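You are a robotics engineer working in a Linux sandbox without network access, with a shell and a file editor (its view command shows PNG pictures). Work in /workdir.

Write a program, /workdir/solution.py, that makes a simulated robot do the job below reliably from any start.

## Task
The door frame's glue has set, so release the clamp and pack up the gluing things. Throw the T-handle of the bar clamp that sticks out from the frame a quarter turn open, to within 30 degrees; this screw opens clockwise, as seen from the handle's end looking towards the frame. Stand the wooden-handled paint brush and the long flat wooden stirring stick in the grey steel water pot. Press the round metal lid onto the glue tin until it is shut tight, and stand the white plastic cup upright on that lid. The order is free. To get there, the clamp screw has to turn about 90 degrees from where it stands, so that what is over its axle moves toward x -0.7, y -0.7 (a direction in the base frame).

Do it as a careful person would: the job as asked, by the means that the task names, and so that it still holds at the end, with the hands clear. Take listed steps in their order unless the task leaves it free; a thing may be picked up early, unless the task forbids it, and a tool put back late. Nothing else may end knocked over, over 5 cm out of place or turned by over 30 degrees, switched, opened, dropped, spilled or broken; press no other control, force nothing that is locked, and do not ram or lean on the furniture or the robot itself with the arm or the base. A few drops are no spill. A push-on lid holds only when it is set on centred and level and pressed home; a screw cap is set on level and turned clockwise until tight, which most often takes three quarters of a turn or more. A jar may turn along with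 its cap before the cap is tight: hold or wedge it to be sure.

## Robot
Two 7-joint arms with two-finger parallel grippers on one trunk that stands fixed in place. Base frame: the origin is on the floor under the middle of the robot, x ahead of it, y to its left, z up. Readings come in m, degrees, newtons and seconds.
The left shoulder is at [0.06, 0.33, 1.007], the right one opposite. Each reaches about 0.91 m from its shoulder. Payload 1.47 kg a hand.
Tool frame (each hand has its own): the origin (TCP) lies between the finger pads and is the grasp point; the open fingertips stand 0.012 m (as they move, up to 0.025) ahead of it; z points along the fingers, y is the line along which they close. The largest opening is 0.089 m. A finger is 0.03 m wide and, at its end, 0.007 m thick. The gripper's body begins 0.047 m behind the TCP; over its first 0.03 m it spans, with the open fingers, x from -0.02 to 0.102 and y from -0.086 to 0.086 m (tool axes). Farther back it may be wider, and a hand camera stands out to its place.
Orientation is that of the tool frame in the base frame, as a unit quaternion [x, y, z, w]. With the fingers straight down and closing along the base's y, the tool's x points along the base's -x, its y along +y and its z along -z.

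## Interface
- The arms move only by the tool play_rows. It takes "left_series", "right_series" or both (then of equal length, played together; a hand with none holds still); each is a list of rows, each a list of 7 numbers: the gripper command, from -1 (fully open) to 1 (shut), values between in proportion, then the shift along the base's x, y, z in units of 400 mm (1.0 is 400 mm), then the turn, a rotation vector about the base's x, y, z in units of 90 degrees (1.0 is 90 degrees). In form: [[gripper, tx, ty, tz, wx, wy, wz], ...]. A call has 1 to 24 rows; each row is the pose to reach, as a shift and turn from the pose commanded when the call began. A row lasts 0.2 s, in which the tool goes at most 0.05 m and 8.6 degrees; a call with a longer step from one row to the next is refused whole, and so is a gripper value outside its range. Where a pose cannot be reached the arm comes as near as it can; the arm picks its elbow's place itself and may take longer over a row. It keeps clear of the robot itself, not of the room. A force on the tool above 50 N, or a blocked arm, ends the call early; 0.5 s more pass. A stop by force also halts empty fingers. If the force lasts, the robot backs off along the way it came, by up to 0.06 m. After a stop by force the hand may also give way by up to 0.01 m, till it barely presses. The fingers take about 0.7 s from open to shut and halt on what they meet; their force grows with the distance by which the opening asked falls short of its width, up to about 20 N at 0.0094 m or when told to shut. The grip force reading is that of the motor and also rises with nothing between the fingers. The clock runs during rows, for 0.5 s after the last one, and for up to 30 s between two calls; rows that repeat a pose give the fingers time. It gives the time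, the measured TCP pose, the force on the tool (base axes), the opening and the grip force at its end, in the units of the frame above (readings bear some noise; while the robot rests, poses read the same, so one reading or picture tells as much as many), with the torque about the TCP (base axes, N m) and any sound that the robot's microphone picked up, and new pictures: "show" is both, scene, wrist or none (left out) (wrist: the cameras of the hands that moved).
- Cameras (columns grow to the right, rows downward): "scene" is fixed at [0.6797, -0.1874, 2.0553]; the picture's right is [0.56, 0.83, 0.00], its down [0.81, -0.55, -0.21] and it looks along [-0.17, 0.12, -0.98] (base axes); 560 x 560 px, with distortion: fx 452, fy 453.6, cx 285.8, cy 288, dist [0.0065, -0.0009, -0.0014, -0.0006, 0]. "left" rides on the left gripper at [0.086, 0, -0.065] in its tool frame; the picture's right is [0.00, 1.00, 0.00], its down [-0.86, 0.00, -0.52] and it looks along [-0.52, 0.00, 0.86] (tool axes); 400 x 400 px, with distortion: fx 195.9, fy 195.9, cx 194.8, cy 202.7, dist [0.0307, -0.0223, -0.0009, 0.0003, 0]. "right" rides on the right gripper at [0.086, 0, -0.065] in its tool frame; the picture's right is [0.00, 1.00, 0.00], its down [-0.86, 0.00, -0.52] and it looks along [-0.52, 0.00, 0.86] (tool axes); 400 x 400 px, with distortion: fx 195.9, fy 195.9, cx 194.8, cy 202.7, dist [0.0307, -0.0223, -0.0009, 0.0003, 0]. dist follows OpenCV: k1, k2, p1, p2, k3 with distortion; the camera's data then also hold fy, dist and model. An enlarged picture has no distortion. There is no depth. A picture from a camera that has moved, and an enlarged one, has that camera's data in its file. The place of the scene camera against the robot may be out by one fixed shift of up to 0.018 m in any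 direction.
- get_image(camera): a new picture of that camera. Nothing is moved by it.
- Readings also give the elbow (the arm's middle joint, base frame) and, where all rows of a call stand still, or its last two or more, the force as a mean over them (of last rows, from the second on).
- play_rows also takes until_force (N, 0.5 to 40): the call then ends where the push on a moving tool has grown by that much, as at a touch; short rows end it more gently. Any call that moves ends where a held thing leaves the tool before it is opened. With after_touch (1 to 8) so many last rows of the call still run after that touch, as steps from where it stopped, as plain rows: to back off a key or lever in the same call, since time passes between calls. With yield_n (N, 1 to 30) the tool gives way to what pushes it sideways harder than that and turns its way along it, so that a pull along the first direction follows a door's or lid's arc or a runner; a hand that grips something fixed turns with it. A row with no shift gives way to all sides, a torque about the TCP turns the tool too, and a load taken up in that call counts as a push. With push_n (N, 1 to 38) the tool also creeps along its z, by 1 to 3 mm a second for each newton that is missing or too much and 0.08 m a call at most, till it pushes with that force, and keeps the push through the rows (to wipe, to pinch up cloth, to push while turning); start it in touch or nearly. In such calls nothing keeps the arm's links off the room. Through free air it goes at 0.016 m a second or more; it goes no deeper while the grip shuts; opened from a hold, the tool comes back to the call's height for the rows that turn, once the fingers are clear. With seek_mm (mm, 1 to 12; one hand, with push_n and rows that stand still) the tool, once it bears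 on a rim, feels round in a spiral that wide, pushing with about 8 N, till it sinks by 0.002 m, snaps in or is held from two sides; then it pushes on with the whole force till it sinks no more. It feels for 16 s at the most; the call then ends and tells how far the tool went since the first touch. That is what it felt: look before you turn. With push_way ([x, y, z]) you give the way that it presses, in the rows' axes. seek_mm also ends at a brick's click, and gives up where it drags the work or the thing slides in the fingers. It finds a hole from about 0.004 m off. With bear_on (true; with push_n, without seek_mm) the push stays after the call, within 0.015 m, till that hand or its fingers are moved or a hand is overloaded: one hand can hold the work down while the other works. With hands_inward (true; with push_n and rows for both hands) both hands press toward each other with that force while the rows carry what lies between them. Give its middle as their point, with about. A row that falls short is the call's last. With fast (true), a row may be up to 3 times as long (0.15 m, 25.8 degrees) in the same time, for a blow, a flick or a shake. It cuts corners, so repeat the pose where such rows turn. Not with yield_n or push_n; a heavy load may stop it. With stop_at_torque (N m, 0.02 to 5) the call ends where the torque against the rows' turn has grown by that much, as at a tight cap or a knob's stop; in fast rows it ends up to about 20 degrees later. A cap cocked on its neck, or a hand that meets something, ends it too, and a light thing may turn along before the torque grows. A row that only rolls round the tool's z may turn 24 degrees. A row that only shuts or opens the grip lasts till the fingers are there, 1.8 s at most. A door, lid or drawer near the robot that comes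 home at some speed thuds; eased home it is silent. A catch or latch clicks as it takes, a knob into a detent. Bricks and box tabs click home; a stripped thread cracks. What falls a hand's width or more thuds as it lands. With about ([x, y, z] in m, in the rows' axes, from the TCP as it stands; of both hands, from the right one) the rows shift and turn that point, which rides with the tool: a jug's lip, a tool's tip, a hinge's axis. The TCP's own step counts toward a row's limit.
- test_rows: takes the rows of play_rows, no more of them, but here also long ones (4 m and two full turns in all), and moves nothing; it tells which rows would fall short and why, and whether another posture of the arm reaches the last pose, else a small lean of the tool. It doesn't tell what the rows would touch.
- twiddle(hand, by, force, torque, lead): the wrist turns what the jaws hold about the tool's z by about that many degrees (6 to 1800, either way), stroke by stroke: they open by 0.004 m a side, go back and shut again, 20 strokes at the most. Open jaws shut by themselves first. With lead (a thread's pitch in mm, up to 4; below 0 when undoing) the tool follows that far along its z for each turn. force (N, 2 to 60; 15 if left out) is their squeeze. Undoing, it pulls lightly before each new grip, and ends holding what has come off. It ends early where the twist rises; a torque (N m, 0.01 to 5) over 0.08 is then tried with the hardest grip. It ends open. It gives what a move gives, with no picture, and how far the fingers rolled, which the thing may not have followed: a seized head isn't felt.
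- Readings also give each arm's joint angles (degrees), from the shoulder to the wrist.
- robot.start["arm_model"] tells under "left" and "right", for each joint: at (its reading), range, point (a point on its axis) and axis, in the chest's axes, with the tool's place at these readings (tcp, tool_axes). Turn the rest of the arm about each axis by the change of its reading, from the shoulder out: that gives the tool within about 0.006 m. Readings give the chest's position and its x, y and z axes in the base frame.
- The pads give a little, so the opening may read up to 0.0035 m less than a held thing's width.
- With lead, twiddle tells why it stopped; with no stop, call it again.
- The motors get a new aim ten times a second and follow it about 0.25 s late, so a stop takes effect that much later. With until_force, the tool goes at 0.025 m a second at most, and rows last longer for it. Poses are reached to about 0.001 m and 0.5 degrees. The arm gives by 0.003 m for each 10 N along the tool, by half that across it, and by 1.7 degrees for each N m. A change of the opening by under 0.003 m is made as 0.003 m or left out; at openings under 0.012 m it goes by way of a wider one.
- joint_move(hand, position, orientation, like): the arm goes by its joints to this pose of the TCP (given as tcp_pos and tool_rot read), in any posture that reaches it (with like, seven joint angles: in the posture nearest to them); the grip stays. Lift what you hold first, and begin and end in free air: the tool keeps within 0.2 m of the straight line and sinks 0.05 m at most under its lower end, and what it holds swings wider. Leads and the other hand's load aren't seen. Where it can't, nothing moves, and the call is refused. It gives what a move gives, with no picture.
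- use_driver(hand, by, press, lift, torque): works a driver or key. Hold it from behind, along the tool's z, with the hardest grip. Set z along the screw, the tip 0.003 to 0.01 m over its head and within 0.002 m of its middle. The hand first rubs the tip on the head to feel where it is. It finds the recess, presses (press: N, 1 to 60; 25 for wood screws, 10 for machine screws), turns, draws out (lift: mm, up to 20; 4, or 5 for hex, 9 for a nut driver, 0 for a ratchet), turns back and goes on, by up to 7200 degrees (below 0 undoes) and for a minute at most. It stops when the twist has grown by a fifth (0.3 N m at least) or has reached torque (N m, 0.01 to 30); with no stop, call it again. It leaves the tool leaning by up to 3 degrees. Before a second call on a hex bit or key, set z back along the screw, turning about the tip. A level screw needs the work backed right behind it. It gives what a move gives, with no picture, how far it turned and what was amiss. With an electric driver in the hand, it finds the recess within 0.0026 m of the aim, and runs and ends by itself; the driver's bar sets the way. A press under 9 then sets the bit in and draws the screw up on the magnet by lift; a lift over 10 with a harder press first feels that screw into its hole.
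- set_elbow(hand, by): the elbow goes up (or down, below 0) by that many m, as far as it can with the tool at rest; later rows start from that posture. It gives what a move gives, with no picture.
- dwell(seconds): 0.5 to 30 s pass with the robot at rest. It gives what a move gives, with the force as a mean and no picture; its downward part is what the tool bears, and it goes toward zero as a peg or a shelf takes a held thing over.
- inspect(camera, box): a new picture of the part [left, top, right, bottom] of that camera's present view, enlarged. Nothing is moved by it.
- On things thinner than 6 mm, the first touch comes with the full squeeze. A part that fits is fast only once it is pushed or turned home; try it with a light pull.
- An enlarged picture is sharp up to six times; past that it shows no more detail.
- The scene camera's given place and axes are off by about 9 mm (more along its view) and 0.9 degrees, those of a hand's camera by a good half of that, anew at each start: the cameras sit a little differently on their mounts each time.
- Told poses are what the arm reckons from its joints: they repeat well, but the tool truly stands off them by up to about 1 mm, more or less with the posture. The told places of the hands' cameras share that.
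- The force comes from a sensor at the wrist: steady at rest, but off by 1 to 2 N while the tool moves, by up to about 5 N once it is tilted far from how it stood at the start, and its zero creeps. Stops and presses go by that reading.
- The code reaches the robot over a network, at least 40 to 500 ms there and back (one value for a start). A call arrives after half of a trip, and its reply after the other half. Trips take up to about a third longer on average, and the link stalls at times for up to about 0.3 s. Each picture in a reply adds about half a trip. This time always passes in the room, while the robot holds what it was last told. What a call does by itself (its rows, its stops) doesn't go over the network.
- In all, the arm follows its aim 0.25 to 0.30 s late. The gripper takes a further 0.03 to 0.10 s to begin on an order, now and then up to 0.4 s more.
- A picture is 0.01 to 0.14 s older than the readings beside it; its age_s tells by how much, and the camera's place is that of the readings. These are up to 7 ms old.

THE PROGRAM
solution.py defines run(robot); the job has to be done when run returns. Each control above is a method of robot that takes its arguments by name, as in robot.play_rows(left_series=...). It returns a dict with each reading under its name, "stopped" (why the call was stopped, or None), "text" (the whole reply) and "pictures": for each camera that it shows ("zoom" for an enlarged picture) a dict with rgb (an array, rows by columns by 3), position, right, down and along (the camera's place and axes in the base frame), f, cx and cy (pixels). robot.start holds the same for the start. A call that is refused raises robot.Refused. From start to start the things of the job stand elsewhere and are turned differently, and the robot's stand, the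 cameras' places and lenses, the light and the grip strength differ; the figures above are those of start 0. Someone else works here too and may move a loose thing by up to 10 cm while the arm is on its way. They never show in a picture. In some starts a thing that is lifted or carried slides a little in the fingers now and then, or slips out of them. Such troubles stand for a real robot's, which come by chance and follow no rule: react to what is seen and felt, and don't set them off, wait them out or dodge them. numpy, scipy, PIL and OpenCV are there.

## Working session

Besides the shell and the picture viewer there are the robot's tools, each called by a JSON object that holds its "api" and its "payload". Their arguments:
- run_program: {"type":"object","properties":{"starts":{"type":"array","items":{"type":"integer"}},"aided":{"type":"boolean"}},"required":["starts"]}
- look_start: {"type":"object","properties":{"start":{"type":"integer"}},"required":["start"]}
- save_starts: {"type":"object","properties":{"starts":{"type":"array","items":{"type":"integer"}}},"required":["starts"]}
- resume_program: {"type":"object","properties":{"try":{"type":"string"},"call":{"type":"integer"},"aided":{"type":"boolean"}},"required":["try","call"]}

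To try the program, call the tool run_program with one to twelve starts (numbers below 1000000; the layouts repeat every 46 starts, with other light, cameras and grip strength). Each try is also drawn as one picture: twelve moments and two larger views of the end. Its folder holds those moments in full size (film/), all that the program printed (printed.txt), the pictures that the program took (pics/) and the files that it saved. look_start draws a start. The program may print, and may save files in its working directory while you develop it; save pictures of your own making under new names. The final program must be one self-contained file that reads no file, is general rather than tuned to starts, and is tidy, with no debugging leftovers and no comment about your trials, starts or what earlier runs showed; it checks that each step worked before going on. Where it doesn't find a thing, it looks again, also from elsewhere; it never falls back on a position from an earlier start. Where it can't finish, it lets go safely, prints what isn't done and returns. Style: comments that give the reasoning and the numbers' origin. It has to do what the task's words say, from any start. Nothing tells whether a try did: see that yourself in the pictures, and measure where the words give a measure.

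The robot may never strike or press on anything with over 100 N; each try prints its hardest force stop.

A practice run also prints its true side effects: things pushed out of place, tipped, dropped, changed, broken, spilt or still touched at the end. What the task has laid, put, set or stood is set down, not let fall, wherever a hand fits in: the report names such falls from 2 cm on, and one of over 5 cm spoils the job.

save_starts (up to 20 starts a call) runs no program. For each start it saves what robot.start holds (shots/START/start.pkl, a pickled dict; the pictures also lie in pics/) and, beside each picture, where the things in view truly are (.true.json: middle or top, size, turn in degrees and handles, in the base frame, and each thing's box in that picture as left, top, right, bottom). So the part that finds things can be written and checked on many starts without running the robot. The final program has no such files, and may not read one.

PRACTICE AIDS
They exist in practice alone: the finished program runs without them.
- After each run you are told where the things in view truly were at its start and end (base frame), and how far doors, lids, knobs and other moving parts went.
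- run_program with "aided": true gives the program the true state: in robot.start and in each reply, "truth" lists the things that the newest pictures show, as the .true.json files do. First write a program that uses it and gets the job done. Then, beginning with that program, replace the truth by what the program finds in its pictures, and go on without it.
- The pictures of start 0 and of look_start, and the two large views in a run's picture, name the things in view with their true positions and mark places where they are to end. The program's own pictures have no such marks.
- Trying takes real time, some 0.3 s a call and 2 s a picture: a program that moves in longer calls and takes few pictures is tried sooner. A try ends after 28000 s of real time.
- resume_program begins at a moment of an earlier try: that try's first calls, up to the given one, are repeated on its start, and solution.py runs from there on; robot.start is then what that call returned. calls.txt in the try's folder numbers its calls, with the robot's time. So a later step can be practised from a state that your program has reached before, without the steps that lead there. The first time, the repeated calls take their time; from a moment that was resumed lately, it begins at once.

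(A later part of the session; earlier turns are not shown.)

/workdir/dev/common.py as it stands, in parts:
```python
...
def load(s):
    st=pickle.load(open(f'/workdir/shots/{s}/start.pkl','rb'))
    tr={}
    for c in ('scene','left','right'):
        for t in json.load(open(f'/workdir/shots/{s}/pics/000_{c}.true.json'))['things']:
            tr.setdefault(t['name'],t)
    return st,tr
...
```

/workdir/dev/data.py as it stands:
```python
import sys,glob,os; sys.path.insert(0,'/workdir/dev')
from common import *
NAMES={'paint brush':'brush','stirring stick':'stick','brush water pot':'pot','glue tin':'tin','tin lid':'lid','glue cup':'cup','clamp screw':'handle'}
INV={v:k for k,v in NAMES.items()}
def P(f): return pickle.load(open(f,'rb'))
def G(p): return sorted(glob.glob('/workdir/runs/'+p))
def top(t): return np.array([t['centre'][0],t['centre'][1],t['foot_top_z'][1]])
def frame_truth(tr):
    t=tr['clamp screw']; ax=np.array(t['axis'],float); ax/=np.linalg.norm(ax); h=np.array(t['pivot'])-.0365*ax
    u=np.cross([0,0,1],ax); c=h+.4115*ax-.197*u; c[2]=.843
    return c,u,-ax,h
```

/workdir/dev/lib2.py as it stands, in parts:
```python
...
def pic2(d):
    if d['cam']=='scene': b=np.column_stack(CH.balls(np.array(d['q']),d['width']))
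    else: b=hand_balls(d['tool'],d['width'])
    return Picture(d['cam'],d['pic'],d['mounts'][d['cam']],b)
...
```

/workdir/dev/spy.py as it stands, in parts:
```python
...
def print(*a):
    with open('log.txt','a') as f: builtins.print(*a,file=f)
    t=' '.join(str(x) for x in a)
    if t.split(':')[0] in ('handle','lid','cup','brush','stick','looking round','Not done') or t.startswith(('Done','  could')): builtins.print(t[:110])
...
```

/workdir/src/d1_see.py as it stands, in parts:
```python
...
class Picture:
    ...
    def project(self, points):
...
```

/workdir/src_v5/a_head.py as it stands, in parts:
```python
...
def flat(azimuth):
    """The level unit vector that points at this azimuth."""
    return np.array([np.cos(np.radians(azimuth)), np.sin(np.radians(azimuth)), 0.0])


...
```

```bash
cd /workdir; cat src/b_plan.py; cat dev/spy.py; cat dev/lib2.py
```

```text
# ------------------------------------------------------------------------- models for planning

@dataclass
class Solid:
    """An upright prism from the floor to its top; in plan, a rectangle grown by a radius."""
    centre: np.ndarray
    top: float
    radius: float = 0.0
    azimuth: float = 0.0
    halves: tuple = (0.0, 0.0)

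    def distance(self, points):
        x, y = points[..., 0] - self.centre[0], points[..., 1] - self.centre[1]
        cos, sin, _ = flat(self.azimuth)
        along = np.maximum(np.abs(x * cos + y * sin) - self.halves[0], 0.0)
        across = np.maximum(np.abs(y * cos - x * sin) - self.halves[1], 0.0)
        side = np.maximum(np.hypot(along, across) - self.radius, 0.0)
        return np.hypot(side, np.maximum(points[..., 2] - self.top, 0.0))


NO_LOAD = np.zeros((0, 4))
LINK_RADII = [0.07, 0.06, 0.06, 0.06, 0.06, 0.05, 0.05]     # elbow, four along the forearm, two at the wrist
# Balls (x, y, z, radius in the tool frame) that cover the gripper's body, camera and flange, sized
# from the robot's specification and its outline in the scene camera.
HAND_BALLS = np.array([
    [0, 0, -0.067, 0.022], [0, 0.03, -0.067, 0.022], [0, -0.03, -0.067, 0.022],
    [0, 0.02, -0.115, 0.038], [0, -0.02, -0.115, 0.038], [-0.03, 0, -0.1, 0.032],
    [0.085, 0, -0.076, 0.028], [0.055, 0, -0.1, 0.028],
    [0, 0, -0.165, 0.042], [0, 0, -0.21, 0.042], [0, 0, -0.25, 0.048]])


def finger_balls(opening):
    """Balls that cover both fingers, from the tips back to the knuckles."""
    tip, pad = tip_ahead(opening), opening / 2
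    one = np.array([[0.009, pad + 0.004, tip - 0.006, 0.007], [-0.009, pad + 0.004, tip - 0.006, 0.007],
                    [0, pad + 0.006, tip - 0.025, 0.015], [0, pad + 0.018, tip - 0.048, 0.017],
                    [0, 0.041 + 0.32 * opening, -0.047, 0.018]])
    return np.vstack([one, one * [1, -1, 1, 1]])


class Chain:
    """One arm's kinematics, from the model that the robot tells.  Works on stacks of postures."""
    LEVER = 0.25        # a turn of the tool weighs as much as its shift at about the hand's length

    def __init__(self, start, side):
        model = start["arm_model"][side]
        chest = pose(np.array(start["chest position"]), np.array(start["chest axes"]).T)
        self.told_at = np.array(model["at"])
        self.low, self.high = np.array(model["range"]).T
        self.points = apply(chest, np.array(model["point"]))
        self.axes = unit(np.array(model["axis"]) @ chest[:3, :3].T)
        self.tool = chest @ pose(np.array(model["tcp"]), np.array(model["tool_axes"]).T)
        self.shoulder = self.points[0]

    def forward(self, posture):
        """The tool's pose, and each joint's place and axis."""
        change = np.radians(posture - self.told_at)[..., None, None]
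        axes, shift = np.eye(3) + 0 * change[..., 0, :, :], 0 * posture[..., :3]
        joint_places, joint_axes = [], []
        for joint, (point, axis) in enumerate(zip(self.points, self.axes)):
            joint_places.append(axes @ point + shift)
            joint_axes.append(axes @ axis)
            cross, angle = np.cross(np.eye(3), axis), change[..., joint, :, :]
            axes = axes @ (np.eye(3) + np.sin(angle) * cross + (1 - np.cos(angle)) * (cross @ cross))
            shift = joint_places[-1] - axes @ point
        return pose(shift, axes) @ self.tool, np.stack(joint_places, -2), np.stack(joint_axes, -2)

    def solve(self, posture, goal, rounds, pull):
        """Damped least squares toward the goal poses; gives the postures and what they miss by.

        Like the robot's own controller it takes the least joint motion, with a pull that
        untwists the upper arm (third joint) and so keeps the elbow up.
        """
        for count in range(rounds + 1):
            tool, places, axes = self.forward(posture)
            swing = Rotation.from_matrix(goal[:, :3, :3] @ np.swapaxes(tool[:, :3, :3], 1, 2))
            miss = np.hstack([goal[:, :3, 3] - tool[:, :3, 3], self.LEVER * swing.as_rotvec()])
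            if count == rounds:
                return posture, np.linalg.norm(miss, axis=1)
            rates = np.concatenate([np.cross(axes, tool[:, None, :3, 3] - places), self.LEVER * axes], 2)
            wish = np.zeros_like(posture)
            wish[:, 2] = -pull * np.radians(posture[:, 2]) * (count < rounds - 2)
            miss -= np.einsum("nj,njk->nk", wish, rates)
            normal = np.swapaxes(rates, 1, 2) @ rates + 1e-4 * np.eye(6)
            step = np.degrees(wish + (rates @ np.linalg.solve(normal, miss[..., None]))[..., 0])
            posture = posture + step / np.maximum(np.abs(step).max(1, keepdims=True) / 25.0, 1.0)

    def postures_for(self, goals):
        """Elbow-up postures that reach the poses, with the index of the pose that each is for."""
        wrists = np.array([[0, 70], [0, -50], [90, 70], [-90, 70], [175, 70]])      # joints 5 and 6
        index = np.repeat(np.arange(len(goals)), len(wrists))
        goals = goals[index]
        outward = goals[:, :3, 3] - self.LEVER * goals[:, :3, 2] - self.shoulder
        seeds = np.tile([0.0, 10.0, 0.0, 70.0, 0.0, 0.0, 0.0], (len(goals), 1))
        seeds[:, 0] = np.degrees(np.arctan2(outward[:, 1], outward[:, 0])) * self.axes[0, 2]
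        seeds[:, 4:6] = np.tile(wrists, (len(goals) // len(wrists), 1))
        postures, miss = self.solve(seeds, goals, 24, 0.3)
        postures = wrap(postures)
        good = np.flatnonzero((miss < 0.001) & (self.leeway(postures) > 5.0))
        # Several seeds end in the same posture: keep one of each.
        kinds = np.column_stack([index[good], np.round(postures[good] / 20.0)])
        good = good[np.unique(kinds, axis=0, return_index=True)[1]]
        return postures[good], index[good]

    def leeway(self, posture):
        """Degrees to the nearest joint limit.  The elbow is straight at 23; 33 counts as a limit."""
        margin = np.minimum(posture - self.low, self.high - posture).min(-1)
        return np.minimum(margin, posture[..., 3] - 33.0)

    def balls(self, posture, opening, load=NO_LOAD):
        """Centres and radii of balls that cover elbow, forearm, wrist, hand, fingers and load."""
        tool, places, axes = self.forward(posture)
        elbow, wrist, roll = places[..., 3:4, :], places[..., 5:6, :], axes[..., 4:5, :]
        forearm = unit(roll * np.sum(roll * (elbow - wrist), -1, keepdims=True))
        balls = np.vstack([HAND_BALLS, finger_balls(opening), load])
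        centres = [elbow, wrist + forearm * np.array([[0.08], [0.16], [0.24], [0.31]]),
                   wrist + axes[..., 5:6, :] * np.array([[0.04], [-0.04]]), apply(tool, balls[:, :3])]
        return np.concatenate(centres, -2), np.concatenate([LINK_RADII, balls[:, 3]])

    def clearance(self, posture, solids, opening, load=NO_LOAD, touched=()):
        """The narrowest gap between the moving arm and the room, or its own trunk and upper arm.

        Fingers and load may meet the solids that are named as touched.
        """
        centres, radii = self.balls(posture, opening, load)
        elbow, hand, fingers = centres[..., :1, :], len(LINK_RADII), len(LINK_RADII) + len(HAND_BALLS)
        gap = np.full(posture.shape[:-1], 1.0)
        for name, solid in solids.items():
            end = fingers if name in touched else None
            gap = np.minimum(gap, (solid.distance(centres[..., :end, :]) - radii[:end]).min(-1))
        trunk = Solid(self.shoulder, self.shoulder[2], 0.01)
        gap = np.minimum(gap, (trunk.distance(centres[..., 1:, :]) - radii[1:]).min(-1) - 0.075)
        for share in (0.35, 0.7, 1.0):
            middle = self.shoulder + share * (elbow - self.shoulder)
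            own = np.linalg.norm(centres[..., hand:, :] - middle, axis=-1) - radii[hand:]
            gap = np.minimum(gap, own.min(-1) - 0.08)
        return gap


@dataclass
class Way:
    """One way to do a piece of work: tool poses that are joined by straight moves."""
    poses: list
    cost: float = 0.0
    load: np.ndarray = field(default_factory=lambda: NO_LOAD)     # balls in the tool frame
    note: object = None             # whatever the step needs to know about this way
    arm: object = None              # filled in by the planner, like the posture at the first pose
    posture: np.ndarray = None


def rate_ways(arm, ways, solids, opening, touched=(), posture=None):
    """The ways that this arm can go, cheapest first; each pays for tight gaps and joint limits.

    All ways have the same number of poses and the same load.  With a posture given they all begin
    from it, else from any posture that reaches their first pose.
    """
    chain, paths = arm.chain, np.array([way.poses for way in ways])
    if posture is None:
        starts, index = chain.postures_for(paths[:, 0])
    else:
        starts, index = np.tile(posture, (len(ways), 1)), np.arange(len(ways))
    now, gap, leeway = starts, np.ones(len(starts)), np.full(len(starts), 90.0)
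    haste = np.zeros(len(starts))
    path = [paths[:, 0]]
    for leg in range(1, paths.shape[1]):
        path += between(paths[:, leg - 1], paths[:, leg], 0.03, 12.0)
    for goals in path:
        if not len(index):
            return []
        new, miss = chain.solve(now, goals[index], 3, 0.02)
        haste = np.maximum(haste, np.abs(new - now).max(1))
        leeway = np.minimum(leeway, chain.leeway(new))
        gap = np.minimum(gap, chain.clearance(new, solids, opening, ways[0].load, touched))
        # A joint that has to swing over 30 degrees in one short step is at a singular posture.
        good = (miss < 0.002) & (leeway > 5.0) & (gap > 0.003) & (haste < 30.0)
        starts, index, now = starts[good], index[good], new[good]
        gap, leeway, haste = gap[good], leeway[good], haste[good]
    costs = (4.0 * np.maximum(1 - gap / 0.04, 0) ** 2 + 3.0 * np.maximum(1 - leeway / 35.0, 0) ** 2
             + np.maximum(haste / 15.0 - 1, 0) + np.abs(starts - arm.posture).sum(1) / 600.0)
    rated = [replace(ways[i], cost=ways[i].cost + cost, arm=arm, posture=start)
             for i, cost, start in zip(index, costs, starts)]
    return sorted(rated, key=lambda way: way.cost)


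def joint_route(arm, goal, solids):
    """Postures that lead to the goal on straight joint moves, well clear of the room.

    The direct move is tried first, then detours with the shoulder, elbow and wrist bent otherwise.
    """
    chain, start, chance = arm.chain, arm.posture, np.random.default_rng(0)
    ends = chain.clearance(np.array([start, goal]), solids, arm.opening, arm.load)
    shares = np.linspace(0.0, 1.0, 13)[1:, None]
    for spread, count in ((0.0, 1), (0.5, 60), (1.0, 120), (1.6, 200)):
        bend = spread * (chance.normal(size=(count, 2, 7)) * [15, 15, 0, 20, 15, 25, 15] + [0, -20, 0, 0, 0, 0, 0])
        along = np.sort(chance.uniform(-0.3, 1.3, size=(count, 2, 1)).clip(0, 1), axis=1)
        vias = (start + along * (goal - start) + bend).clip(chain.low + 8, chain.high - 25)
        routes = np.concatenate([np.tile(start, (count, 1, 1)), vias, np.tile(goal, (count, 1, 1))], 1)
        if not spread:
            routes = np.array([[start, (2 * start + goal) / 3, (start + 2 * goal) / 3, goal]])
        samples = (routes[:, :-1, None] + shares * np.diff(routes, axis=1)[:, :, None]).reshape(count, -1, 7)
        # 4 cm are asked for; near its ends a route need only be as clear as the ends themselves.
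        off = [np.abs(samples - end).max(-1) for end in (start, goal)]
        asked = np.minimum(0.04, np.minimum(*(gap - 0.003 + 0.001 * far for gap, far in zip(ends, off))))
        clear = (chain.clearance(samples, solids, arm.opening, arm.load) >= asked).all(1)
        if clear.any():
            lengths = np.linalg.norm(np.diff(routes[clear], axis=1), axis=2).sum(1)
            return list(routes[clear][lengths.argmin(), 1:]) if spread else [goal]
    return None

import pickle, builtins, time as _time
np.set_printoptions(suppress=True,precision=4,linewidth=170)
_log=[]
def print(*a):
    with open('log.txt','a') as f: builtins.print(*a,file=f)
    t=' '.join(str(x) for x in a)
    if t.split(':')[0] in ('handle','lid','cup','brush','stick','looking round','Not done') or t.startswith(('Done','  could')): builtins.print(t[:110])
_NAMES={'paint brush':'brush','stirring stick':'stick','brush water pot':'pot','glue tin':'tin','tin lid':'lid','glue cup':'cup','clamp screw':'handle'}
class Spy:
    """dev only: logs what the truth says after each call"""
    def __init__(s,robot):
        s._r=robot; s.start=robot.start; s.Refused=robot.Refused; s.last={}; s.n=0; s.tool=None; s.w=0.089; s.gf=0; s.raw={}; s.job=None; s.q=None
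    def __getattr__(s,name):
        f=getattr(s._r,name)
        def call(**kw):
            s.n+=1
            try: r=f(**kw)
            except s.Refused as e:
                print('  #%d %s REFUSED %s'%(s.n,name,str(e)[:200])); raise
            if 'right_tcp_pos' in r:
                s.tool=pose(np.array(r['right_tcp_pos']),Rotation.from_quat(r['right_tool_rot']).as_matrix()); s.w=r['right_gripper_width']; s.gf=r['right_grip_force']; s.q=r['right_joint angles']
            if name in('play_rows','joint_move','test_rows','dwell'):
                ex=[l[:170] for l in r['text'].split('\n') if not l.startswith(('left_','right_','chest','time','every row','truth')) and 'joints allow' not in l and 'changed by as much' not in l]
                if ex: print('  #%d %s'%(s.n,name),ex)
            for t in r.get('truth',[]) if s.tool is not None else []:
                n=t['name']; s.raw[n]=t; c=np.array(t['centre'],float); rel=s.tool[:3,:3].T@(c-s.tool[:3,3])
                if n in s.last and n not in('wooden wedge','clamp screw','clamp jaw','packing block'):
                    d=np.linalg.norm(c-s.last[n][0]); dr=np.linalg.norm(rel-s.last[n][1])
                    if d>0.003 and dr>0.003 and (s.last[n][2]>=s.n-4 or s.gf<3):
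                        print('  #%d(%d) MOVED'%(s.n,s.last[n][2]),n,s.last[n][0],'->',c,'rel',s.last[n][1].round(3),'->',rel.round(3),'tilt',t.get('tilt'),'yaw',t.get('yaw'),'w',s.w)
                s.last[n]=(c,rel,s.n)
            if name in('get_image','inspect'):
                cam=kw['camera']; import sys as _s
                tag='_'.join(_s._getframe(k).f_code.co_name.strip('<>') for k in (2,3))
                pickle.dump(dict(pic=r['pictures']['zoom' if name=='inspect' else cam],all=dict(s.raw),cam=cam,tag=tag,tool=s.tool,width=s.w,q=s.q,mounts=s.job.eyes.mounts,things=dict((k,(v.place,v.azimuth)) for k,v in s.job.things.items())),open('L%03d_%s%s_%s.pkl'%(s.n,cam,'Z'*(name=='inspect'),tag),'wb'))
            return r
        return call
_confirm=Eyes.confirm
def _c(s,name,picture,guesses):
    ok=_confirm(s,name,picture,guesses); spy=s.robot; t={_NAMES.get(k):v for k,v in spy.raw.items()}
    if not ok: print('    #%d %s %s not seen'%(spy.n,picture.camera,name)); return ok
    th=s.things[name]; k='handle' if name=='frame' else name
    if k in t:
        t=t[k]; az=t.get('yaw',0) if name in RODS else 0
        if k=='handle':
            ax=unit(np.array(t['axis'],float)); p=np.array(t['pivot'])-.0365*ax; az=bearing(ax)
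            if name=='frame': p=at_height(p+.4115*ax-.197*np.cross(UP,ax),FRAME); az+=90
        else: p=at_height(t['centre'],t['foot_top_z'][1])
        e=(th.place-p)*1000
        print('    #%d %s %s err %.1f %.1f %.1f az %.1f s %.2f%s'%(spy.n,picture.camera,name,e@flat(az),e@flat(az+90),e[2],wrap(th.azimuth-az),ok,' WRONG' if np.abs(e).max()>(6 if s.mounts['right'].any() else 60) else ''))
    else: print('    #%d %s %s at'%(spy.n,picture.camera,name),th.place,round(th.azimuth,1))
    return ok
Eyes.confirm=_c
_bar=Eyes.bar_angle
def _b(s,arm):
    a=_bar(s,arm); print('    bar',a,arm.side,'true',s.robot.raw.get('clamp screw',{}).get('now')); return a
Eyes.bar_angle=_b
_st=Eyes.stands
def _s(s,name,*a):
    r=_st(s,name,*a); print("    stands",name,r if name in s.robot.job.done else "True(na) %s"%r); return r
Eyes.stands=_s
_ih=Eyes.in_hand
def _i(s,arm,name,held,end):
    r=_ih(s,arm,name,held,end); t={_NAMES.get(k):v for k,v in s.robot.raw.items()}.get(name)
    print('    held',name,'changed' if r is not held else 'same','prior',(arm.pose@held)[:3,3],'new',(arm.pose@r)[:3,3],'true',t and t['centre'],'w',arm.width); return r
Eyes.in_hand=_i
_sv=Job.survey
def _v(s): _sv(s); print('survey',sorted(s.done),sorted(s.unseen))
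Job.survey=_v
_dr=Job.drag
def _d(s,name,*a): print('stroke',name); return _dr(s,name,*a)
Job.drag=_d
_bg=Job.begin
def _g(s,*a,**k):
    w=_bg(s,*a,**k); print('    begin side ',w.arm.side,w.note,round(w.cost,2),'off %.0f'%np.abs(w.arm.posture-w.posture).max()); return w
Job.begin=_g
_la=Job.lay_rod_anew
def _l(s,name,*a): print('RELAY',name); return _la(s,name,*a)
Job.lay_rod_anew=_l
_cb=Job.calibrate
def _k(s):
    _cb(s); print('survey hidden',[(h.centre[:2].round(3),np.round(h.halves,3),h.top) for h in s.hidden_clutter])
Job.calibrate=_k
_init=Job.__init__
def _j(s,robot): _init(s,robot); robot.job=s
Job.__init__=_j
_run=run
def run(robot):
    try: _run(Spy(robot))
    except Exception:
        import traceback; print(traceback.format_exc()); raise
from lib import *
from multiprocessing import Pool
CH=Chain(load(0)[0],'right')
class Off(Eyes):
    def __init__(s): super().__init__(None,[])
    def enlarge(s,p,*a): return p
def pic2(d):
    if d['cam']=='scene': b=np.column_stack(CH.balls(np.array(d['q']),d['width']))
    else: b=hand_balls(d['tool'],d['width'])
    return Picture(d['cam'],d['pic'],d['mounts'][d['cam']],b)
def est(d): return {k:Thing(*v) for k,v in d['things'].items()}
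```

```bash
cd /workdir; ls runs/026_start312 | tr '\n' ' '; echo; grep -n "" runs/026_start312/log.txt | sed -n '95,200p' | cut -c1-220; cat dev/lib.py | head -40; cat dev/show.py
```

```text
L007_scene_picture_survey.pkl L008_sceneZ_enlarge_confirm.pkl L009_sceneZ_enlarge_confirm.pkl L010_sceneZ_enlarge_confirm.pkl L011_sceneZ_enlarge_confirm.pkl L012_sceneZ_enlarge_confirm.pkl L013_sceneZ_enlarge_confirm.pkl L014_sceneZ_enlarge_confirm.pkl L016_right_picture_view.pkl L017_rightZ_enlarge_confirm.pkl L018_rightZ_enlarge_confirm.pkl L019_rightZ_enlarge_confirm.pkl L022_right_picture_view.pkl L023_rightZ_enlarge_confirm.pkl L024_rightZ_enlarge_confirm.pkl L025_rightZ_enlarge_confirm.pkl L027_right_picture_view.pkl L028_rightZ_enlarge_confirm.pkl L029_rightZ_enlarge_confirm.pkl L030_rightZ_enlarge_confirm.pkl L032_right_picture_view.pkl L033_rightZ_enlarge_confirm.pkl L034_rightZ_enlarge_confirm.pkl L035_rightZ_enlarge_confirm.pkl L036_rightZ_enlarge_confirm.pkl L037_rightZ_enlarge_confirm.pkl L038_rightZ_enlarge_confirm.pkl L040_right_picture_view.pkl L041_rightZ_enlarge_confirm.pkl L042_rightZ_enlarge_confirm.pkl L043_rightZ_enlarge_confirm.pkl L044_right_picture_calibrate.pkl L048_scene_picture_calibrate.pkl L049_sceneZ_enlarge_confirm.pkl L050_scene_picture_survey.pkl L051_sceneZ_enlarge_confirm.pkl L052_sceneZ_enlarge_confirm.pkl L053_sceneZ_enlarge_confirm.pkl L054_sceneZ_enlarge_confirm.pkl L055_sceneZ_enlarge_confirm.pkl L056_sceneZ_enlarge_confirm.pkl L062_right_picture_bar_angle.pkl L063_scene_picture_bar_angle.pkl L064_sceneZ_enlarge_bar_angle.pkl L069_right_picture_bar_angle.pkl L070_scene_picture_bar_angle.pkl L071_sceneZ_enlarge_bar_angle.pkl L075_scene_picture_survey.pkl L076_sceneZ_enlarge_confirm.pkl L077_sceneZ_enlarge_confirm.pkl L078_sceneZ_enlarge_confirm.pkl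 L079_sceneZ_enlarge_confirm.pkl L080_sceneZ_enlarge_confirm.pkl L081_sceneZ_enlarge_confirm.pkl L086_right_picture_look.pkl L088_right_picture_look.pkl L094_right_picture_look.pkl L100_scene_picture_moved.pkl L101_sceneZ_enlarge_moved.pkl L102_scene_picture_moved.pkl L103_sceneZ_enlarge_moved.pkl L119_right_picture_look.pkl L121_right_picture_look.pkl L127_right_picture_look.pkl L130_right_picture_look.pkl L132_right_picture_look.pkl L150_scene_picture_survey.pkl L151_sceneZ_enlarge_confirm.pkl L152_sceneZ_enlarge_confirm.pkl L153_sceneZ_enlarge_confirm.pkl L154_sceneZ_enlarge_confirm.pkl L155_sceneZ_enlarge_confirm.pkl L160_right_picture_look.pkl L162_right_picture_look.pkl L167_scene_picture_moved.pkl L168_sceneZ_enlarge_moved.pkl L174_right_picture_look.pkl L175_rightZ_enlarge_confirm.pkl L176_rightZ_enlarge_confirm.pkl L177_scene_picture_look.pkl L182_scene_picture_survey.pkl L183_sceneZ_enlarge_confirm.pkl L184_sceneZ_enlarge_confirm.pkl L185_sceneZ_enlarge_confirm.pkl L186_sceneZ_enlarge_confirm.pkl L187_sceneZ_enlarge_confirm.pkl L191_right_picture_look.pkl L193_right_picture_look.pkl L194_rightZ_enlarge_confirm.pkl L195_rightZ_enlarge_confirm.pkl L196_scene_picture_look.pkl L197_sceneZ_enlarge_confirm.pkl L202_scene_picture_moved.pkl L203_sceneZ_enlarge_moved.pkl L209_right_picture_look.pkl L210_rightZ_enlarge_confirm.pkl L211_rightZ_enlarge_confirm.pkl L212_scene_picture_look.pkl L213_sceneZ_enlarge_confirm.pkl L218_scene_picture_survey.pkl L219_sceneZ_enlarge_confirm.pkl L220_sceneZ_enlarge_confirm.pkl L221_sceneZ_enlarge_confirm.pkl L222_sceneZ_enlarge_confirm.pkl L223_sceneZ_enlarge_confirm.pkl L228_right_picture_look.pkl L230_right_picture_look.pkl L231_scene_picture_look.pkl L232_sceneZ_enlarge_confirm.pkl L238_right_picture_look.pkl L242_right_picture_look.pkl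 L244_right_picture_look.pkl L252_right_picture_in_hand.pkl L260_scene_picture_survey.pkl L261_sceneZ_enlarge_confirm.pkl L262_sceneZ_enlarge_confirm.pkl L263_sceneZ_enlarge_confirm.pkl L264_sceneZ_enlarge_confirm.pkl L265_sceneZ_enlarge_confirm.pkl L269_right_picture_view.pkl L270_rightZ_enlarge_confirm.pkl L271_rightZ_enlarge_confirm.pkl L272_rightZ_enlarge_confirm.pkl L274_right_picture_view.pkl L275_rightZ_enlarge_confirm.pkl L276_rightZ_enlarge_confirm.pkl L277_rightZ_enlarge_confirm.pkl L279_right_picture_view.pkl L280_rightZ_enlarge_confirm.pkl L281_rightZ_enlarge_confirm.pkl L282_rightZ_enlarge_confirm.pkl L284_right_picture_view.pkl L285_rightZ_enlarge_confirm.pkl L286_rightZ_enlarge_confirm.pkl L288_right_picture_view.pkl L289_rightZ_enlarge_confirm.pkl L290_rightZ_enlarge_confirm.pkl L291_rightZ_enlarge_confirm.pkl L293_right_picture_view.pkl L294_rightZ_enlarge_confirm.pkl L295_rightZ_enlarge_confirm.pkl L296_rightZ_enlarge_confirm.pkl L297_sceneZ_enlarge_confirm.pkl L301_right_picture_look.pkl L303_right_picture_look.pkl L311_right_picture_in_hand.pkl L319_scene_picture_moved.pkl L320_sceneZ_enlarge_moved.pkl L321_sceneZ_enlarge_confirm.pkl L322_sceneZ_enlarge_confirm.pkl L323_right_picture_in_hand.pkl L327_right_picture_in_hand.pkl L328_scene_picture_moved.pkl L329_sceneZ_enlarge_moved.pkl L337_scene_picture_survey.pkl L338_sceneZ_enlarge_confirm.pkl L339_sceneZ_enlarge_confirm.pkl L340_sceneZ_enlarge_confirm.pkl L341_sceneZ_enlarge_confirm.pkl L342_sceneZ_enlarge_confirm.pkl L347_right_picture_view.pkl L348_rightZ_enlarge_confirm.pkl L349_rightZ_enlarge_confirm.pkl L350_rightZ_enlarge_confirm.pkl L354_right_picture_view.pkl L355_rightZ_enlarge_confirm.pkl L356_rightZ_enlarge_confirm.pkl L357_rightZ_enlarge_confirm.pkl L361_right_picture_view.pkl L362_rightZ_enlarge_confirm.pkl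 L363_rightZ_enlarge_confirm.pkl L364_rightZ_enlarge_confirm.pkl L366_right_picture_view.pkl L367_rightZ_enlarge_confirm.pkl L368_rightZ_enlarge_confirm.pkl L369_rightZ_enlarge_confirm.pkl L371_right_picture_view.pkl L372_rightZ_enlarge_confirm.pkl L373_rightZ_enlarge_confirm.pkl L374_rightZ_enlarge_confirm.pkl L378_right_picture_view.pkl L379_rightZ_enlarge_confirm.pkl L380_rightZ_enlarge_confirm.pkl L381_rightZ_enlarge_confirm.pkl L386_scene_picture_survey.pkl L387_sceneZ_enlarge_confirm.pkl L388_sceneZ_enlarge_confirm.pkl L389_sceneZ_enlarge_confirm.pkl L390_sceneZ_enlarge_confirm.pkl L391_sceneZ_enlarge_confirm.pkl L392_sceneZ_enlarge_confirm.pkl L397_right_picture_view.pkl L398_rightZ_enlarge_confirm.pkl L399_rightZ_enlarge_confirm.pkl L400_rightZ_enlarge_confirm.pkl L404_right_picture_view.pkl L405_rightZ_enlarge_confirm.pkl L406_rightZ_enlarge_confirm.pkl L407_rightZ_enlarge_confirm.pkl L409_right_picture_view.pkl L410_rightZ_enlarge_confirm.pkl L411_rightZ_enlarge_confirm.pkl L412_rightZ_enlarge_confirm.pkl L414_right_picture_view.pkl L415_rightZ_enlarge_confirm.pkl L416_rightZ_enlarge_confirm.pkl L417_rightZ_enlarge_confirm.pkl L419_right_picture_view.pkl L420_rightZ_enlarge_confirm.pkl L421_rightZ_enlarge_confirm.pkl L422_rightZ_enlarge_confirm.pkl L426_right_picture_view.pkl L427_rightZ_enlarge_confirm.pkl L428_rightZ_enlarge_confirm.pkl L429_rightZ_enlarge_confirm.pkl L434_scene_picture_survey.pkl L435_sceneZ_enlarge_confirm.pkl L436_sceneZ_enlarge_confirm.pkl L437_sceneZ_enlarge_confirm.pkl L438_sceneZ_enlarge_confirm.pkl L439_sceneZ_enlarge_confirm.pkl L444_right_picture_view.pkl L445_rightZ_enlarge_confirm.pkl L446_rightZ_enlarge_confirm.pkl L447_rightZ_enlarge_confirm.pkl L451_right_picture_view.pkl L452_rightZ_enlarge_confirm.pkl L453_rightZ_enlarge_confirm.pkl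 L454_rightZ_enlarge_confirm.pkl L456_right_picture_view.pkl L457_rightZ_enlarge_confirm.pkl L458_rightZ_enlarge_confirm.pkl L460_right_picture_view.pkl L461_rightZ_enlarge_confirm.pkl L462_rightZ_enlarge_confirm.pkl L463_rightZ_enlarge_confirm.pkl L465_right_picture_view.pkl L466_rightZ_enlarge_confirm.pkl L467_rightZ_enlarge_confirm.pkl L468_rightZ_enlarge_confirm.pkl L472_right_picture_view.pkl L473_rightZ_enlarge_confirm.pkl L474_rightZ_enlarge_confirm.pkl L475_rightZ_enlarge_confirm.pkl L480_scene_picture_survey.pkl L481_sceneZ_enlarge_confirm.pkl L482_sceneZ_enlarge_confirm.pkl L483_sceneZ_enlarge_confirm.pkl L484_sceneZ_enlarge_confirm.pkl L485_sceneZ_enlarge_confirm.pkl L490_right_picture_view.pkl L491_rightZ_enlarge_confirm.pkl L492_rightZ_enlarge_confirm.pkl L493_rightZ_enlarge_confirm.pkl L497_right_picture_view.pkl L498_rightZ_enlarge_confirm.pkl L499_rightZ_enlarge_confirm.pkl L500_rightZ_enlarge_confirm.pkl L502_right_picture_view.pkl L503_rightZ_enlarge_confirm.pkl L504_rightZ_enlarge_confirm.pkl L505_rightZ_enlarge_confirm.pkl L507_right_picture_view.pkl L508_rightZ_enlarge_confirm.pkl L509_rightZ_enlarge_confirm.pkl L511_right_picture_view.pkl L512_rightZ_enlarge_confirm.pkl L513_rightZ_enlarge_confirm.pkl L514_rightZ_enlarge_confirm.pkl L518_right_picture_view.pkl L519_rightZ_enlarge_confirm.pkl L520_rightZ_enlarge_confirm.pkl L521_rightZ_enlarge_confirm.pkl L526_scene_picture_survey.pkl L527_sceneZ_enlarge_confirm.pkl L528_sceneZ_enlarge_confirm.pkl L529_sceneZ_enlarge_confirm.pkl L530_sceneZ_enlarge_confirm.pkl L531_sceneZ_enlarge_confirm.pkl L532_sceneZ_enlarge_confirm.pkl L537_right_picture_view.pkl L538_rightZ_enlarge_confirm.pkl L539_rightZ_enlarge_confirm.pkl L540_rightZ_enlarge_confirm.pkl L544_right_picture_view.pkl L545_rightZ_enlarge_confirm.pkl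 L546_rightZ_enlarge_confirm.pkl L547_rightZ_enlarge_confirm.pkl L549_right_picture_view.pkl L550_rightZ_enlarge_confirm.pkl L551_rightZ_enlarge_confirm.pkl L553_right_picture_view.pkl L554_rightZ_enlarge_confirm.pkl L555_rightZ_enlarge_confirm.pkl L557_right_picture_view.pkl L558_rightZ_enlarge_confirm.pkl L559_rightZ_enlarge_confirm.pkl L560_rightZ_enlarge_confirm.pkl L564_right_picture_view.pkl L565_rightZ_enlarge_confirm.pkl L566_rightZ_enlarge_confirm.pkl L571_scene_picture_survey.pkl L572_sceneZ_enlarge_confirm.pkl L573_sceneZ_enlarge_confirm.pkl L574_sceneZ_enlarge_confirm.pkl L575_sceneZ_enlarge_confirm.pkl L576_sceneZ_enlarge_confirm.pkl L580_right_picture_view.pkl L581_rightZ_enlarge_confirm.pkl L582_rightZ_enlarge_confirm.pkl L583_rightZ_enlarge_confirm.pkl L587_right_picture_view.pkl L588_rightZ_enlarge_confirm.pkl L589_rightZ_enlarge_confirm.pkl L590_rightZ_enlarge_confirm.pkl L592_right_picture_view.pkl L593_rightZ_enlarge_confirm.pkl L594_rightZ_enlarge_confirm.pkl L595_rightZ_enlarge_confirm.pkl L597_right_picture_view.pkl L598_rightZ_enlarge_confirm.pkl L599_rightZ_enlarge_confirm.pkl L601_right_picture_view.pkl L602_rightZ_enlarge_confirm.pkl L603_rightZ_enlarge_confirm.pkl L604_rightZ_enlarge_confirm.pkl L608_right_picture_view.pkl L609_rightZ_enlarge_confirm.pkl L610_rightZ_enlarge_confirm.pkl L611_rightZ_enlarge_confirm.pkl calls.txt film film.png log.txt pics printed.txt solution.py 
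95:    #221 scene pot err -0.2 -0.4 0.0 az 0.0 s 0.87
96:    #222 scene brush err -0.4 0.3 0.0 az -0.1 s 0.87
97:    #223 scene stick err 0.5 0.6 0.0 az -0.4 s 0.93
98:survey ['cup', 'handle', 'lid'] []
99:stroke stick
100:    begin side  right (3, -90, 30) 4.99 off 1
101:    #228 right stick err 0.9 -0.2 0.0 az -0.4 s 0.90
102:    #230 right stick not seen
103:    #232 scene stick err 0.3 0.5 0.0 az -0.4 s 0.86
104:  #236(235) MOVED stirring stick [ 0.831 -0.366  0.804] -> [ 0.74  -0.39   0.804] rel [-0.028  0.     0.014] -> [-0.026 -0.026  0.017] tilt 0 yaw 88.0 w 0.0201
105:    #238 right stick err 0.7 -0.1 0.0 az -0.1 s 0.86
106:    begin side  right (1, -0.06, 30) 0.67 off 2
107:    #242 right brush err 0.1 0.5 0.0 az 0.4 s 0.90
108:    #244 right brush err -0.2 0.6 0.0 az 0.2 s 0.85
109:    held brush same prior [ 0.6257 -0.2958  0.9178] new [ 0.6257 -0.2958  0.9178] true [0.626, -0.296, 0.918] w 0.0287
110:  #254 play_rows ['heard: thud', 'stopped in row 8 (right hand): the held thing left the tool; the commanded pose is now the measured one']
111:  #254(253) MOVED paint brush [ 0.626 -0.296  0.917] -> [ 0.583 -0.308  0.824] rel [0.044 0.    0.051] -> [-0.098 -0.147  0.224] tilt 89 yaw 41.0 w 0.0
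112:brush: right arm: stopped in row 8 (right hand): the held thing left the tool; the commanded pose is now the measured one
113:    #261 scene cup err 0.5 -0.4 0.0 az 0.0 s 0.80
114:    #262 scene pot err -0.2 -0.5 0.0 az 0.0 s 0.87
115:    stands brush True(na) False
116:    #265 scene brush not seen
117:    begin side  right None 0.32 off 3
118:    #272 right brush not seen
119:    begin side  right None 0.22 off 1
120:    #277 right brush not seen
121:    begin side  right None 0.85 off 1
122:    #282 right brush not seen
123:    begin side  right None 0.15 off 7
124:    #286 right brush not seen
125:    begin side  right None 0.18 off 1
126:    #291 right brush not seen
127:    begin side  right None 0.21 off 5
128:    #296 right brush not seen
129:    #297 scene stick err -0.1 0.6 0.0 az -0.2 s 0.94
130:survey ['cup', 'handle', 'lid'] ['brush']
131:    begin side  right (-1, -0.035, 30) 1.58 off 1
132:    #301 right stick err -0.4 -0.6 0.0 az 0.0 s 0.80
133:    #303 right stick not seen
134:    held stick same prior [ 0.719  -0.3682  0.9141] new [ 0.719  -0.3682  0.9141] true [0.719, -0.369, 0.914] w 0.0192
135:    begin side  right 80 0.5 off 10
136:    #322 scene pot not seen
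137:    held stick same prior [ 0.5239 -0.447   1.1004] new [ 0.5239 -0.447   1.1004] true [0.524, -0.447, 1.099] w 0.0192
138:    held stick same prior [ 0.513  -0.5054  0.9561] new [ 0.513  -0.5054  0.9561] true [0.513, -0.506, 0.955] w 0.0192
139:    #329 scene pot not seen
140:  #331(330) MOVED stirring stick [ 0.51  -0.52   0.956] -> [ 0.52  -0.555  0.935] rel [ 0.022 -0.     0.042] -> [0.019 0.016 0.081] tilt 58 yaw -84.0 w 0.0452
141:    #338 scene cup err 0.5 -0.4 0.0 az 0.0 s 0.80
142:    #339 scene pot err -0.2 -0.7 0.0 az 0.0 s 0.90
143:    stands brush True(na) True
144:    #342 scene brush not seen
145:    begin side  right None 0.32 off 1
146:    #350 right brush not seen
147:    begin side  right None 0.44 off 10
148:    #357 right brush not seen
149:    begin side  right None 0.74 off 4
150:    #364 right brush not seen
151:    begin side  right None 0.15 off 1
152:    #369 right brush not seen
153:    begin side  right None 0.48 off 0
154:    #374 right brush not seen
155:    begin side  right None 1.12 off 1
156:    #381 right brush err 1.1 13.6 -43.0 az 5.5 s 0.57 WRONG
157:    stands stick True
158:survey ['cup', 'handle', 'lid', 'stick'] []
159:brush: no way to stand the brush in the pot
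160:  #383 play_rows ['right hand out of reach, approached as far as the arm can: row 3 (row 3: the arm is stretched; short by 0.015 m and 0.0 degrees)']
161:    #387 scene cup err 0.5 -0.4 0.0 az 0.0 s 0.79
162:    #389 scene pot err -0.3 -0.7 0.0 az 0.0 s 0.89
163:    #392 scene brush not seen
164:    begin side  right None 0.33 off 1
165:    #400 right brush not seen
166:    begin side  right None 0.26 off 4
167:    #407 right brush not seen
168:    begin side  right None 0.7 off 1
169:    #412 right brush not seen
170:    begin side  right None 0.15 off 7
171:    #417 right brush not seen
172:    begin side  right None 0.19 off 1
173:    #422 right brush not seen
174:    begin side  right None 1.13 off 1
175:    #429 right brush err 2.3 13.9 -43.0 az 5.4 s 0.59 WRONG
176:    stands stick True
177:survey ['cup', 'handle', 'lid', 'stick'] []
178:brush: no way to stand the brush in the pot
179:  #431 play_rows ['right hand out of reach, approached as far as the arm can: row 2 (row 2: the arm is stretched; short by 0.006 m and 0.0 degrees)']
180:    #435 scene cup err 0.5 -0.5 0.0 az 0.0 s 0.80
181:    #436 scene pot err -0.2 -0.7 0.0 az 0.0 s 0.89
182:    #439 scene brush not seen
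183:    begin side  right None 0.33 off 0
184:    #447 right brush not seen
185:    begin side  right None 0.26 off 5
186:    #454 right brush not seen
187:    begin side  right None 0.7 off 0
188:    #458 right brush not seen
189:    begin side  right None 0.15 off 7
190:    #463 right brush not seen
191:    begin side  right None 0.2 off 1
192:    #468 right brush not seen
193:    begin side  right None 1.13 off 1
194:    #475 right brush err 3.1 14.1 -43.0 az 5.5 s 0.56 WRONG
195:    stands stick True
196:survey ['cup', 'handle', 'lid', 'stick'] []
197:brush: no way to stand the brush in the pot
198:  #477 play_rows ['right hand out of reach, approached as far as the arm can: row 3 (row 3: the arm is stretched; short by 0.015 m and 0.0 degrees)']
199:    #481 scene cup err 0.5 -0.5 0.0 az 0.0 s 0.80
200:    #482 scene pot err -0.2 -0.6 0.0 az 0.0 s 0.89
import sys,time; sys.path.insert(0,'/workdir/dev')
from data import *
exec(''.join(open(f'/workdir/src/{n}.py').read() for n in ('a_head','b_plan','c_arm','d1_see','d2_eyes')))
np.set_printoptions(suppress=True,precision=3,linewidth=170)
def true_things(tr):
    out={}
    for k,t in tr.items():
        n=NAMES.get(k)
        if n=='handle':
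            c,u,v,h=frame_truth(tr); out['handle']=Thing(at_height(h,AXLE),bearing(-v)); out['frame']=Thing(c,bearing(u))
        elif n: out[n]=Thing(top(t),t['yaw'] if n in('brush','stick') else 0.0)
    return out
def hand_balls(tool,width):
    b=np.vstack([finger_balls(width),HAND_BALLS[:6]]); return np.column_stack([apply(tool,b[:,:3]),b[:,3]])
def pic_of(d):
    b=hand_balls(d['tool'],d['width']) if d.get('tool') is not None and d['cam']!='scene' else NO_LOAD
    return Picture(d['cam'],d['pic'],np.zeros(6),b)
import sys,glob; sys.path.insert(0,'/workdir/dev')
from common import *
fs=[f for a in sys.argv[3:] for f in sorted(glob.glob('/workdir/runs/'+a))]
ims=[]
for f in fs:
    im=pickle.load(open(f,'rb'))['pic']['rgb'] if f.endswith('pkl') else cv2.imread(f)[:,:,::-1]
    n=int(sys.argv[2]); im=cv2.resize(im,(n,n),interpolation=cv2.INTER_AREA).copy(); cv2.putText(im,f.split('_start')[1][:-4],(3,12),0,0.4,(255,255,0)); ims.append(im)
sheet(ims,int(sys.argv[1]),'/workdir/viz/a.png')
```

```bash
cd /workdir; sed -n '245,300p' runs/026_start312/calls.txt | cut -c1-150; cat dev/build.py; cat /tmp/ed.py
```

```text
245 325.6 s play_rows
246 326.9 s play_rows
247 328.5 s play_rows
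248 329.7 s play_rows
249 331.2 s play_rows
250 333.2 s play_rows
251 335.1 s play_rows
252 335.3 s get_image
253 336.0 s test_rows
254 338.3 s play_rows
255 339.8 s play_rows
256 341.3 s play_rows
257 343.1 s play_rows
258 345.7 s joint_move
259 348.5 s joint_move
260 348.7 s get_image
261 349.1 s inspect
262 349.9 s inspect
263 351.0 s inspect
264 351.4 s inspect
265 351.7 s inspect
266 353.5 s play_rows
267 355.8 s joint_move
268 357.4 s joint_move
269 357.6 s get_image
270 358.7 s inspect
271 359.0 s inspect
272 359.4 s inspect
273 361.1 s joint_move
274 361.3 s get_image
275 362.4 s inspect
276 362.7 s inspect
277 363.0 s inspect
278 365.0 s joint_move
279 365.2 s get_image
280 366.2 s inspect
281 366.5 s inspect
282 366.9 s inspect
283 368.6 s joint_move
284 368.7 s get_image
285 369.9 s inspect
286 370.3 s inspect
287 373.1 s joint_move
288 373.3 s get_image
289 374.4 s inspect
290 374.8 s inspect
291 375.1 s inspect
292 377.2 s joint_move
293 377.4 s get_image
294 378.6 s inspect
295 379.0 s inspect
296 379.3 s inspect
297 380.2 s inspect
298 383.6 s play_rows
299 385.5 s joint_move
300 385.8 s test_rows
import sys,glob
# usage: build.py [extra dev files...]  -> solution.py
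parts=sorted(glob.glob('/workdir/src/*.py'))
only=[a[1:] for a in sys.argv[1:] if a.startswith('+')]
if only: parts=[p for p in parts if p.split('/')[-1][0] in only[0]]
parts+=[a for a in sys.argv[1:] if not a.startswith('+')]
open('/workdir/solution.py','w').write(''.join(open(p).read() for p in parts))
import re
def sub(f,a,b):
    p='/workdir/src/'+f; s=open(p).read(); assert s.count(a)==1,(f,a,s.count(a)); open(p,'w').write(s.replace(a,b))
```

```bash
cd /workdir/dev; cat > t9.py <<'E'
from lib2 import *
import glob
fs=sorted(glob.glob('/workdir/runs/026_start312/L*_view.pkl'))
fs=[f for f in fs if 260<int(f.split('/L')[1][:3])<382]
fs=['/workdir/runs/026_start312/L260_scene_picture_survey.pkl']+sorted(glob.glob('/workdir/runs/026_start312/L26[345]*.pkl'))+fs
ims=[]
for f in fs:
    d=pickle.load(open(f,'rb')); t=d['all']['paint brush']; p=pic2(d)
    c=np.array(t['centre']); a=flat(t['yaw']); b=flat(t['yaw']+90)
    g=c+np.arange(-280,280)[None,:,None]*0.0005*a+np.arange(100,-100,-1)[:,None,None]*0.0005*b
    im=cv2.remap(d['pic']['rgb'],p.project(g).astype(np.float32),None,cv2.INTER_CUBIC)
    e=(p.eye-c); cv2.putText(im,'%s %.2f %.2f %.2f'%(f.split('/L')[1][:10],e@a,e@b,e[2]),(3,12),0,0.45,(255,255,0))
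    ims.append(im)
print(t)
while len(ims)%3: ims.append(0*ims[0])
cv2.imwrite('/workdir/viz/a.png',np.vstack([np.hstack(ims[i:i+3]) for i in range(0,len(ims),3)])[:,:,::-1])
E
python3 t9.py
```

```text
{'name': 'paint brush', 'centre': [0.583, -0.308, 0.824], 'size': [0.22, 0.051, 0.017], 'yaw': 41.0, 'tilt': 89, 'foot_top_z': [0.787, 0.86], 'handles': [[0.535, -0.351, 0.817]]}
```

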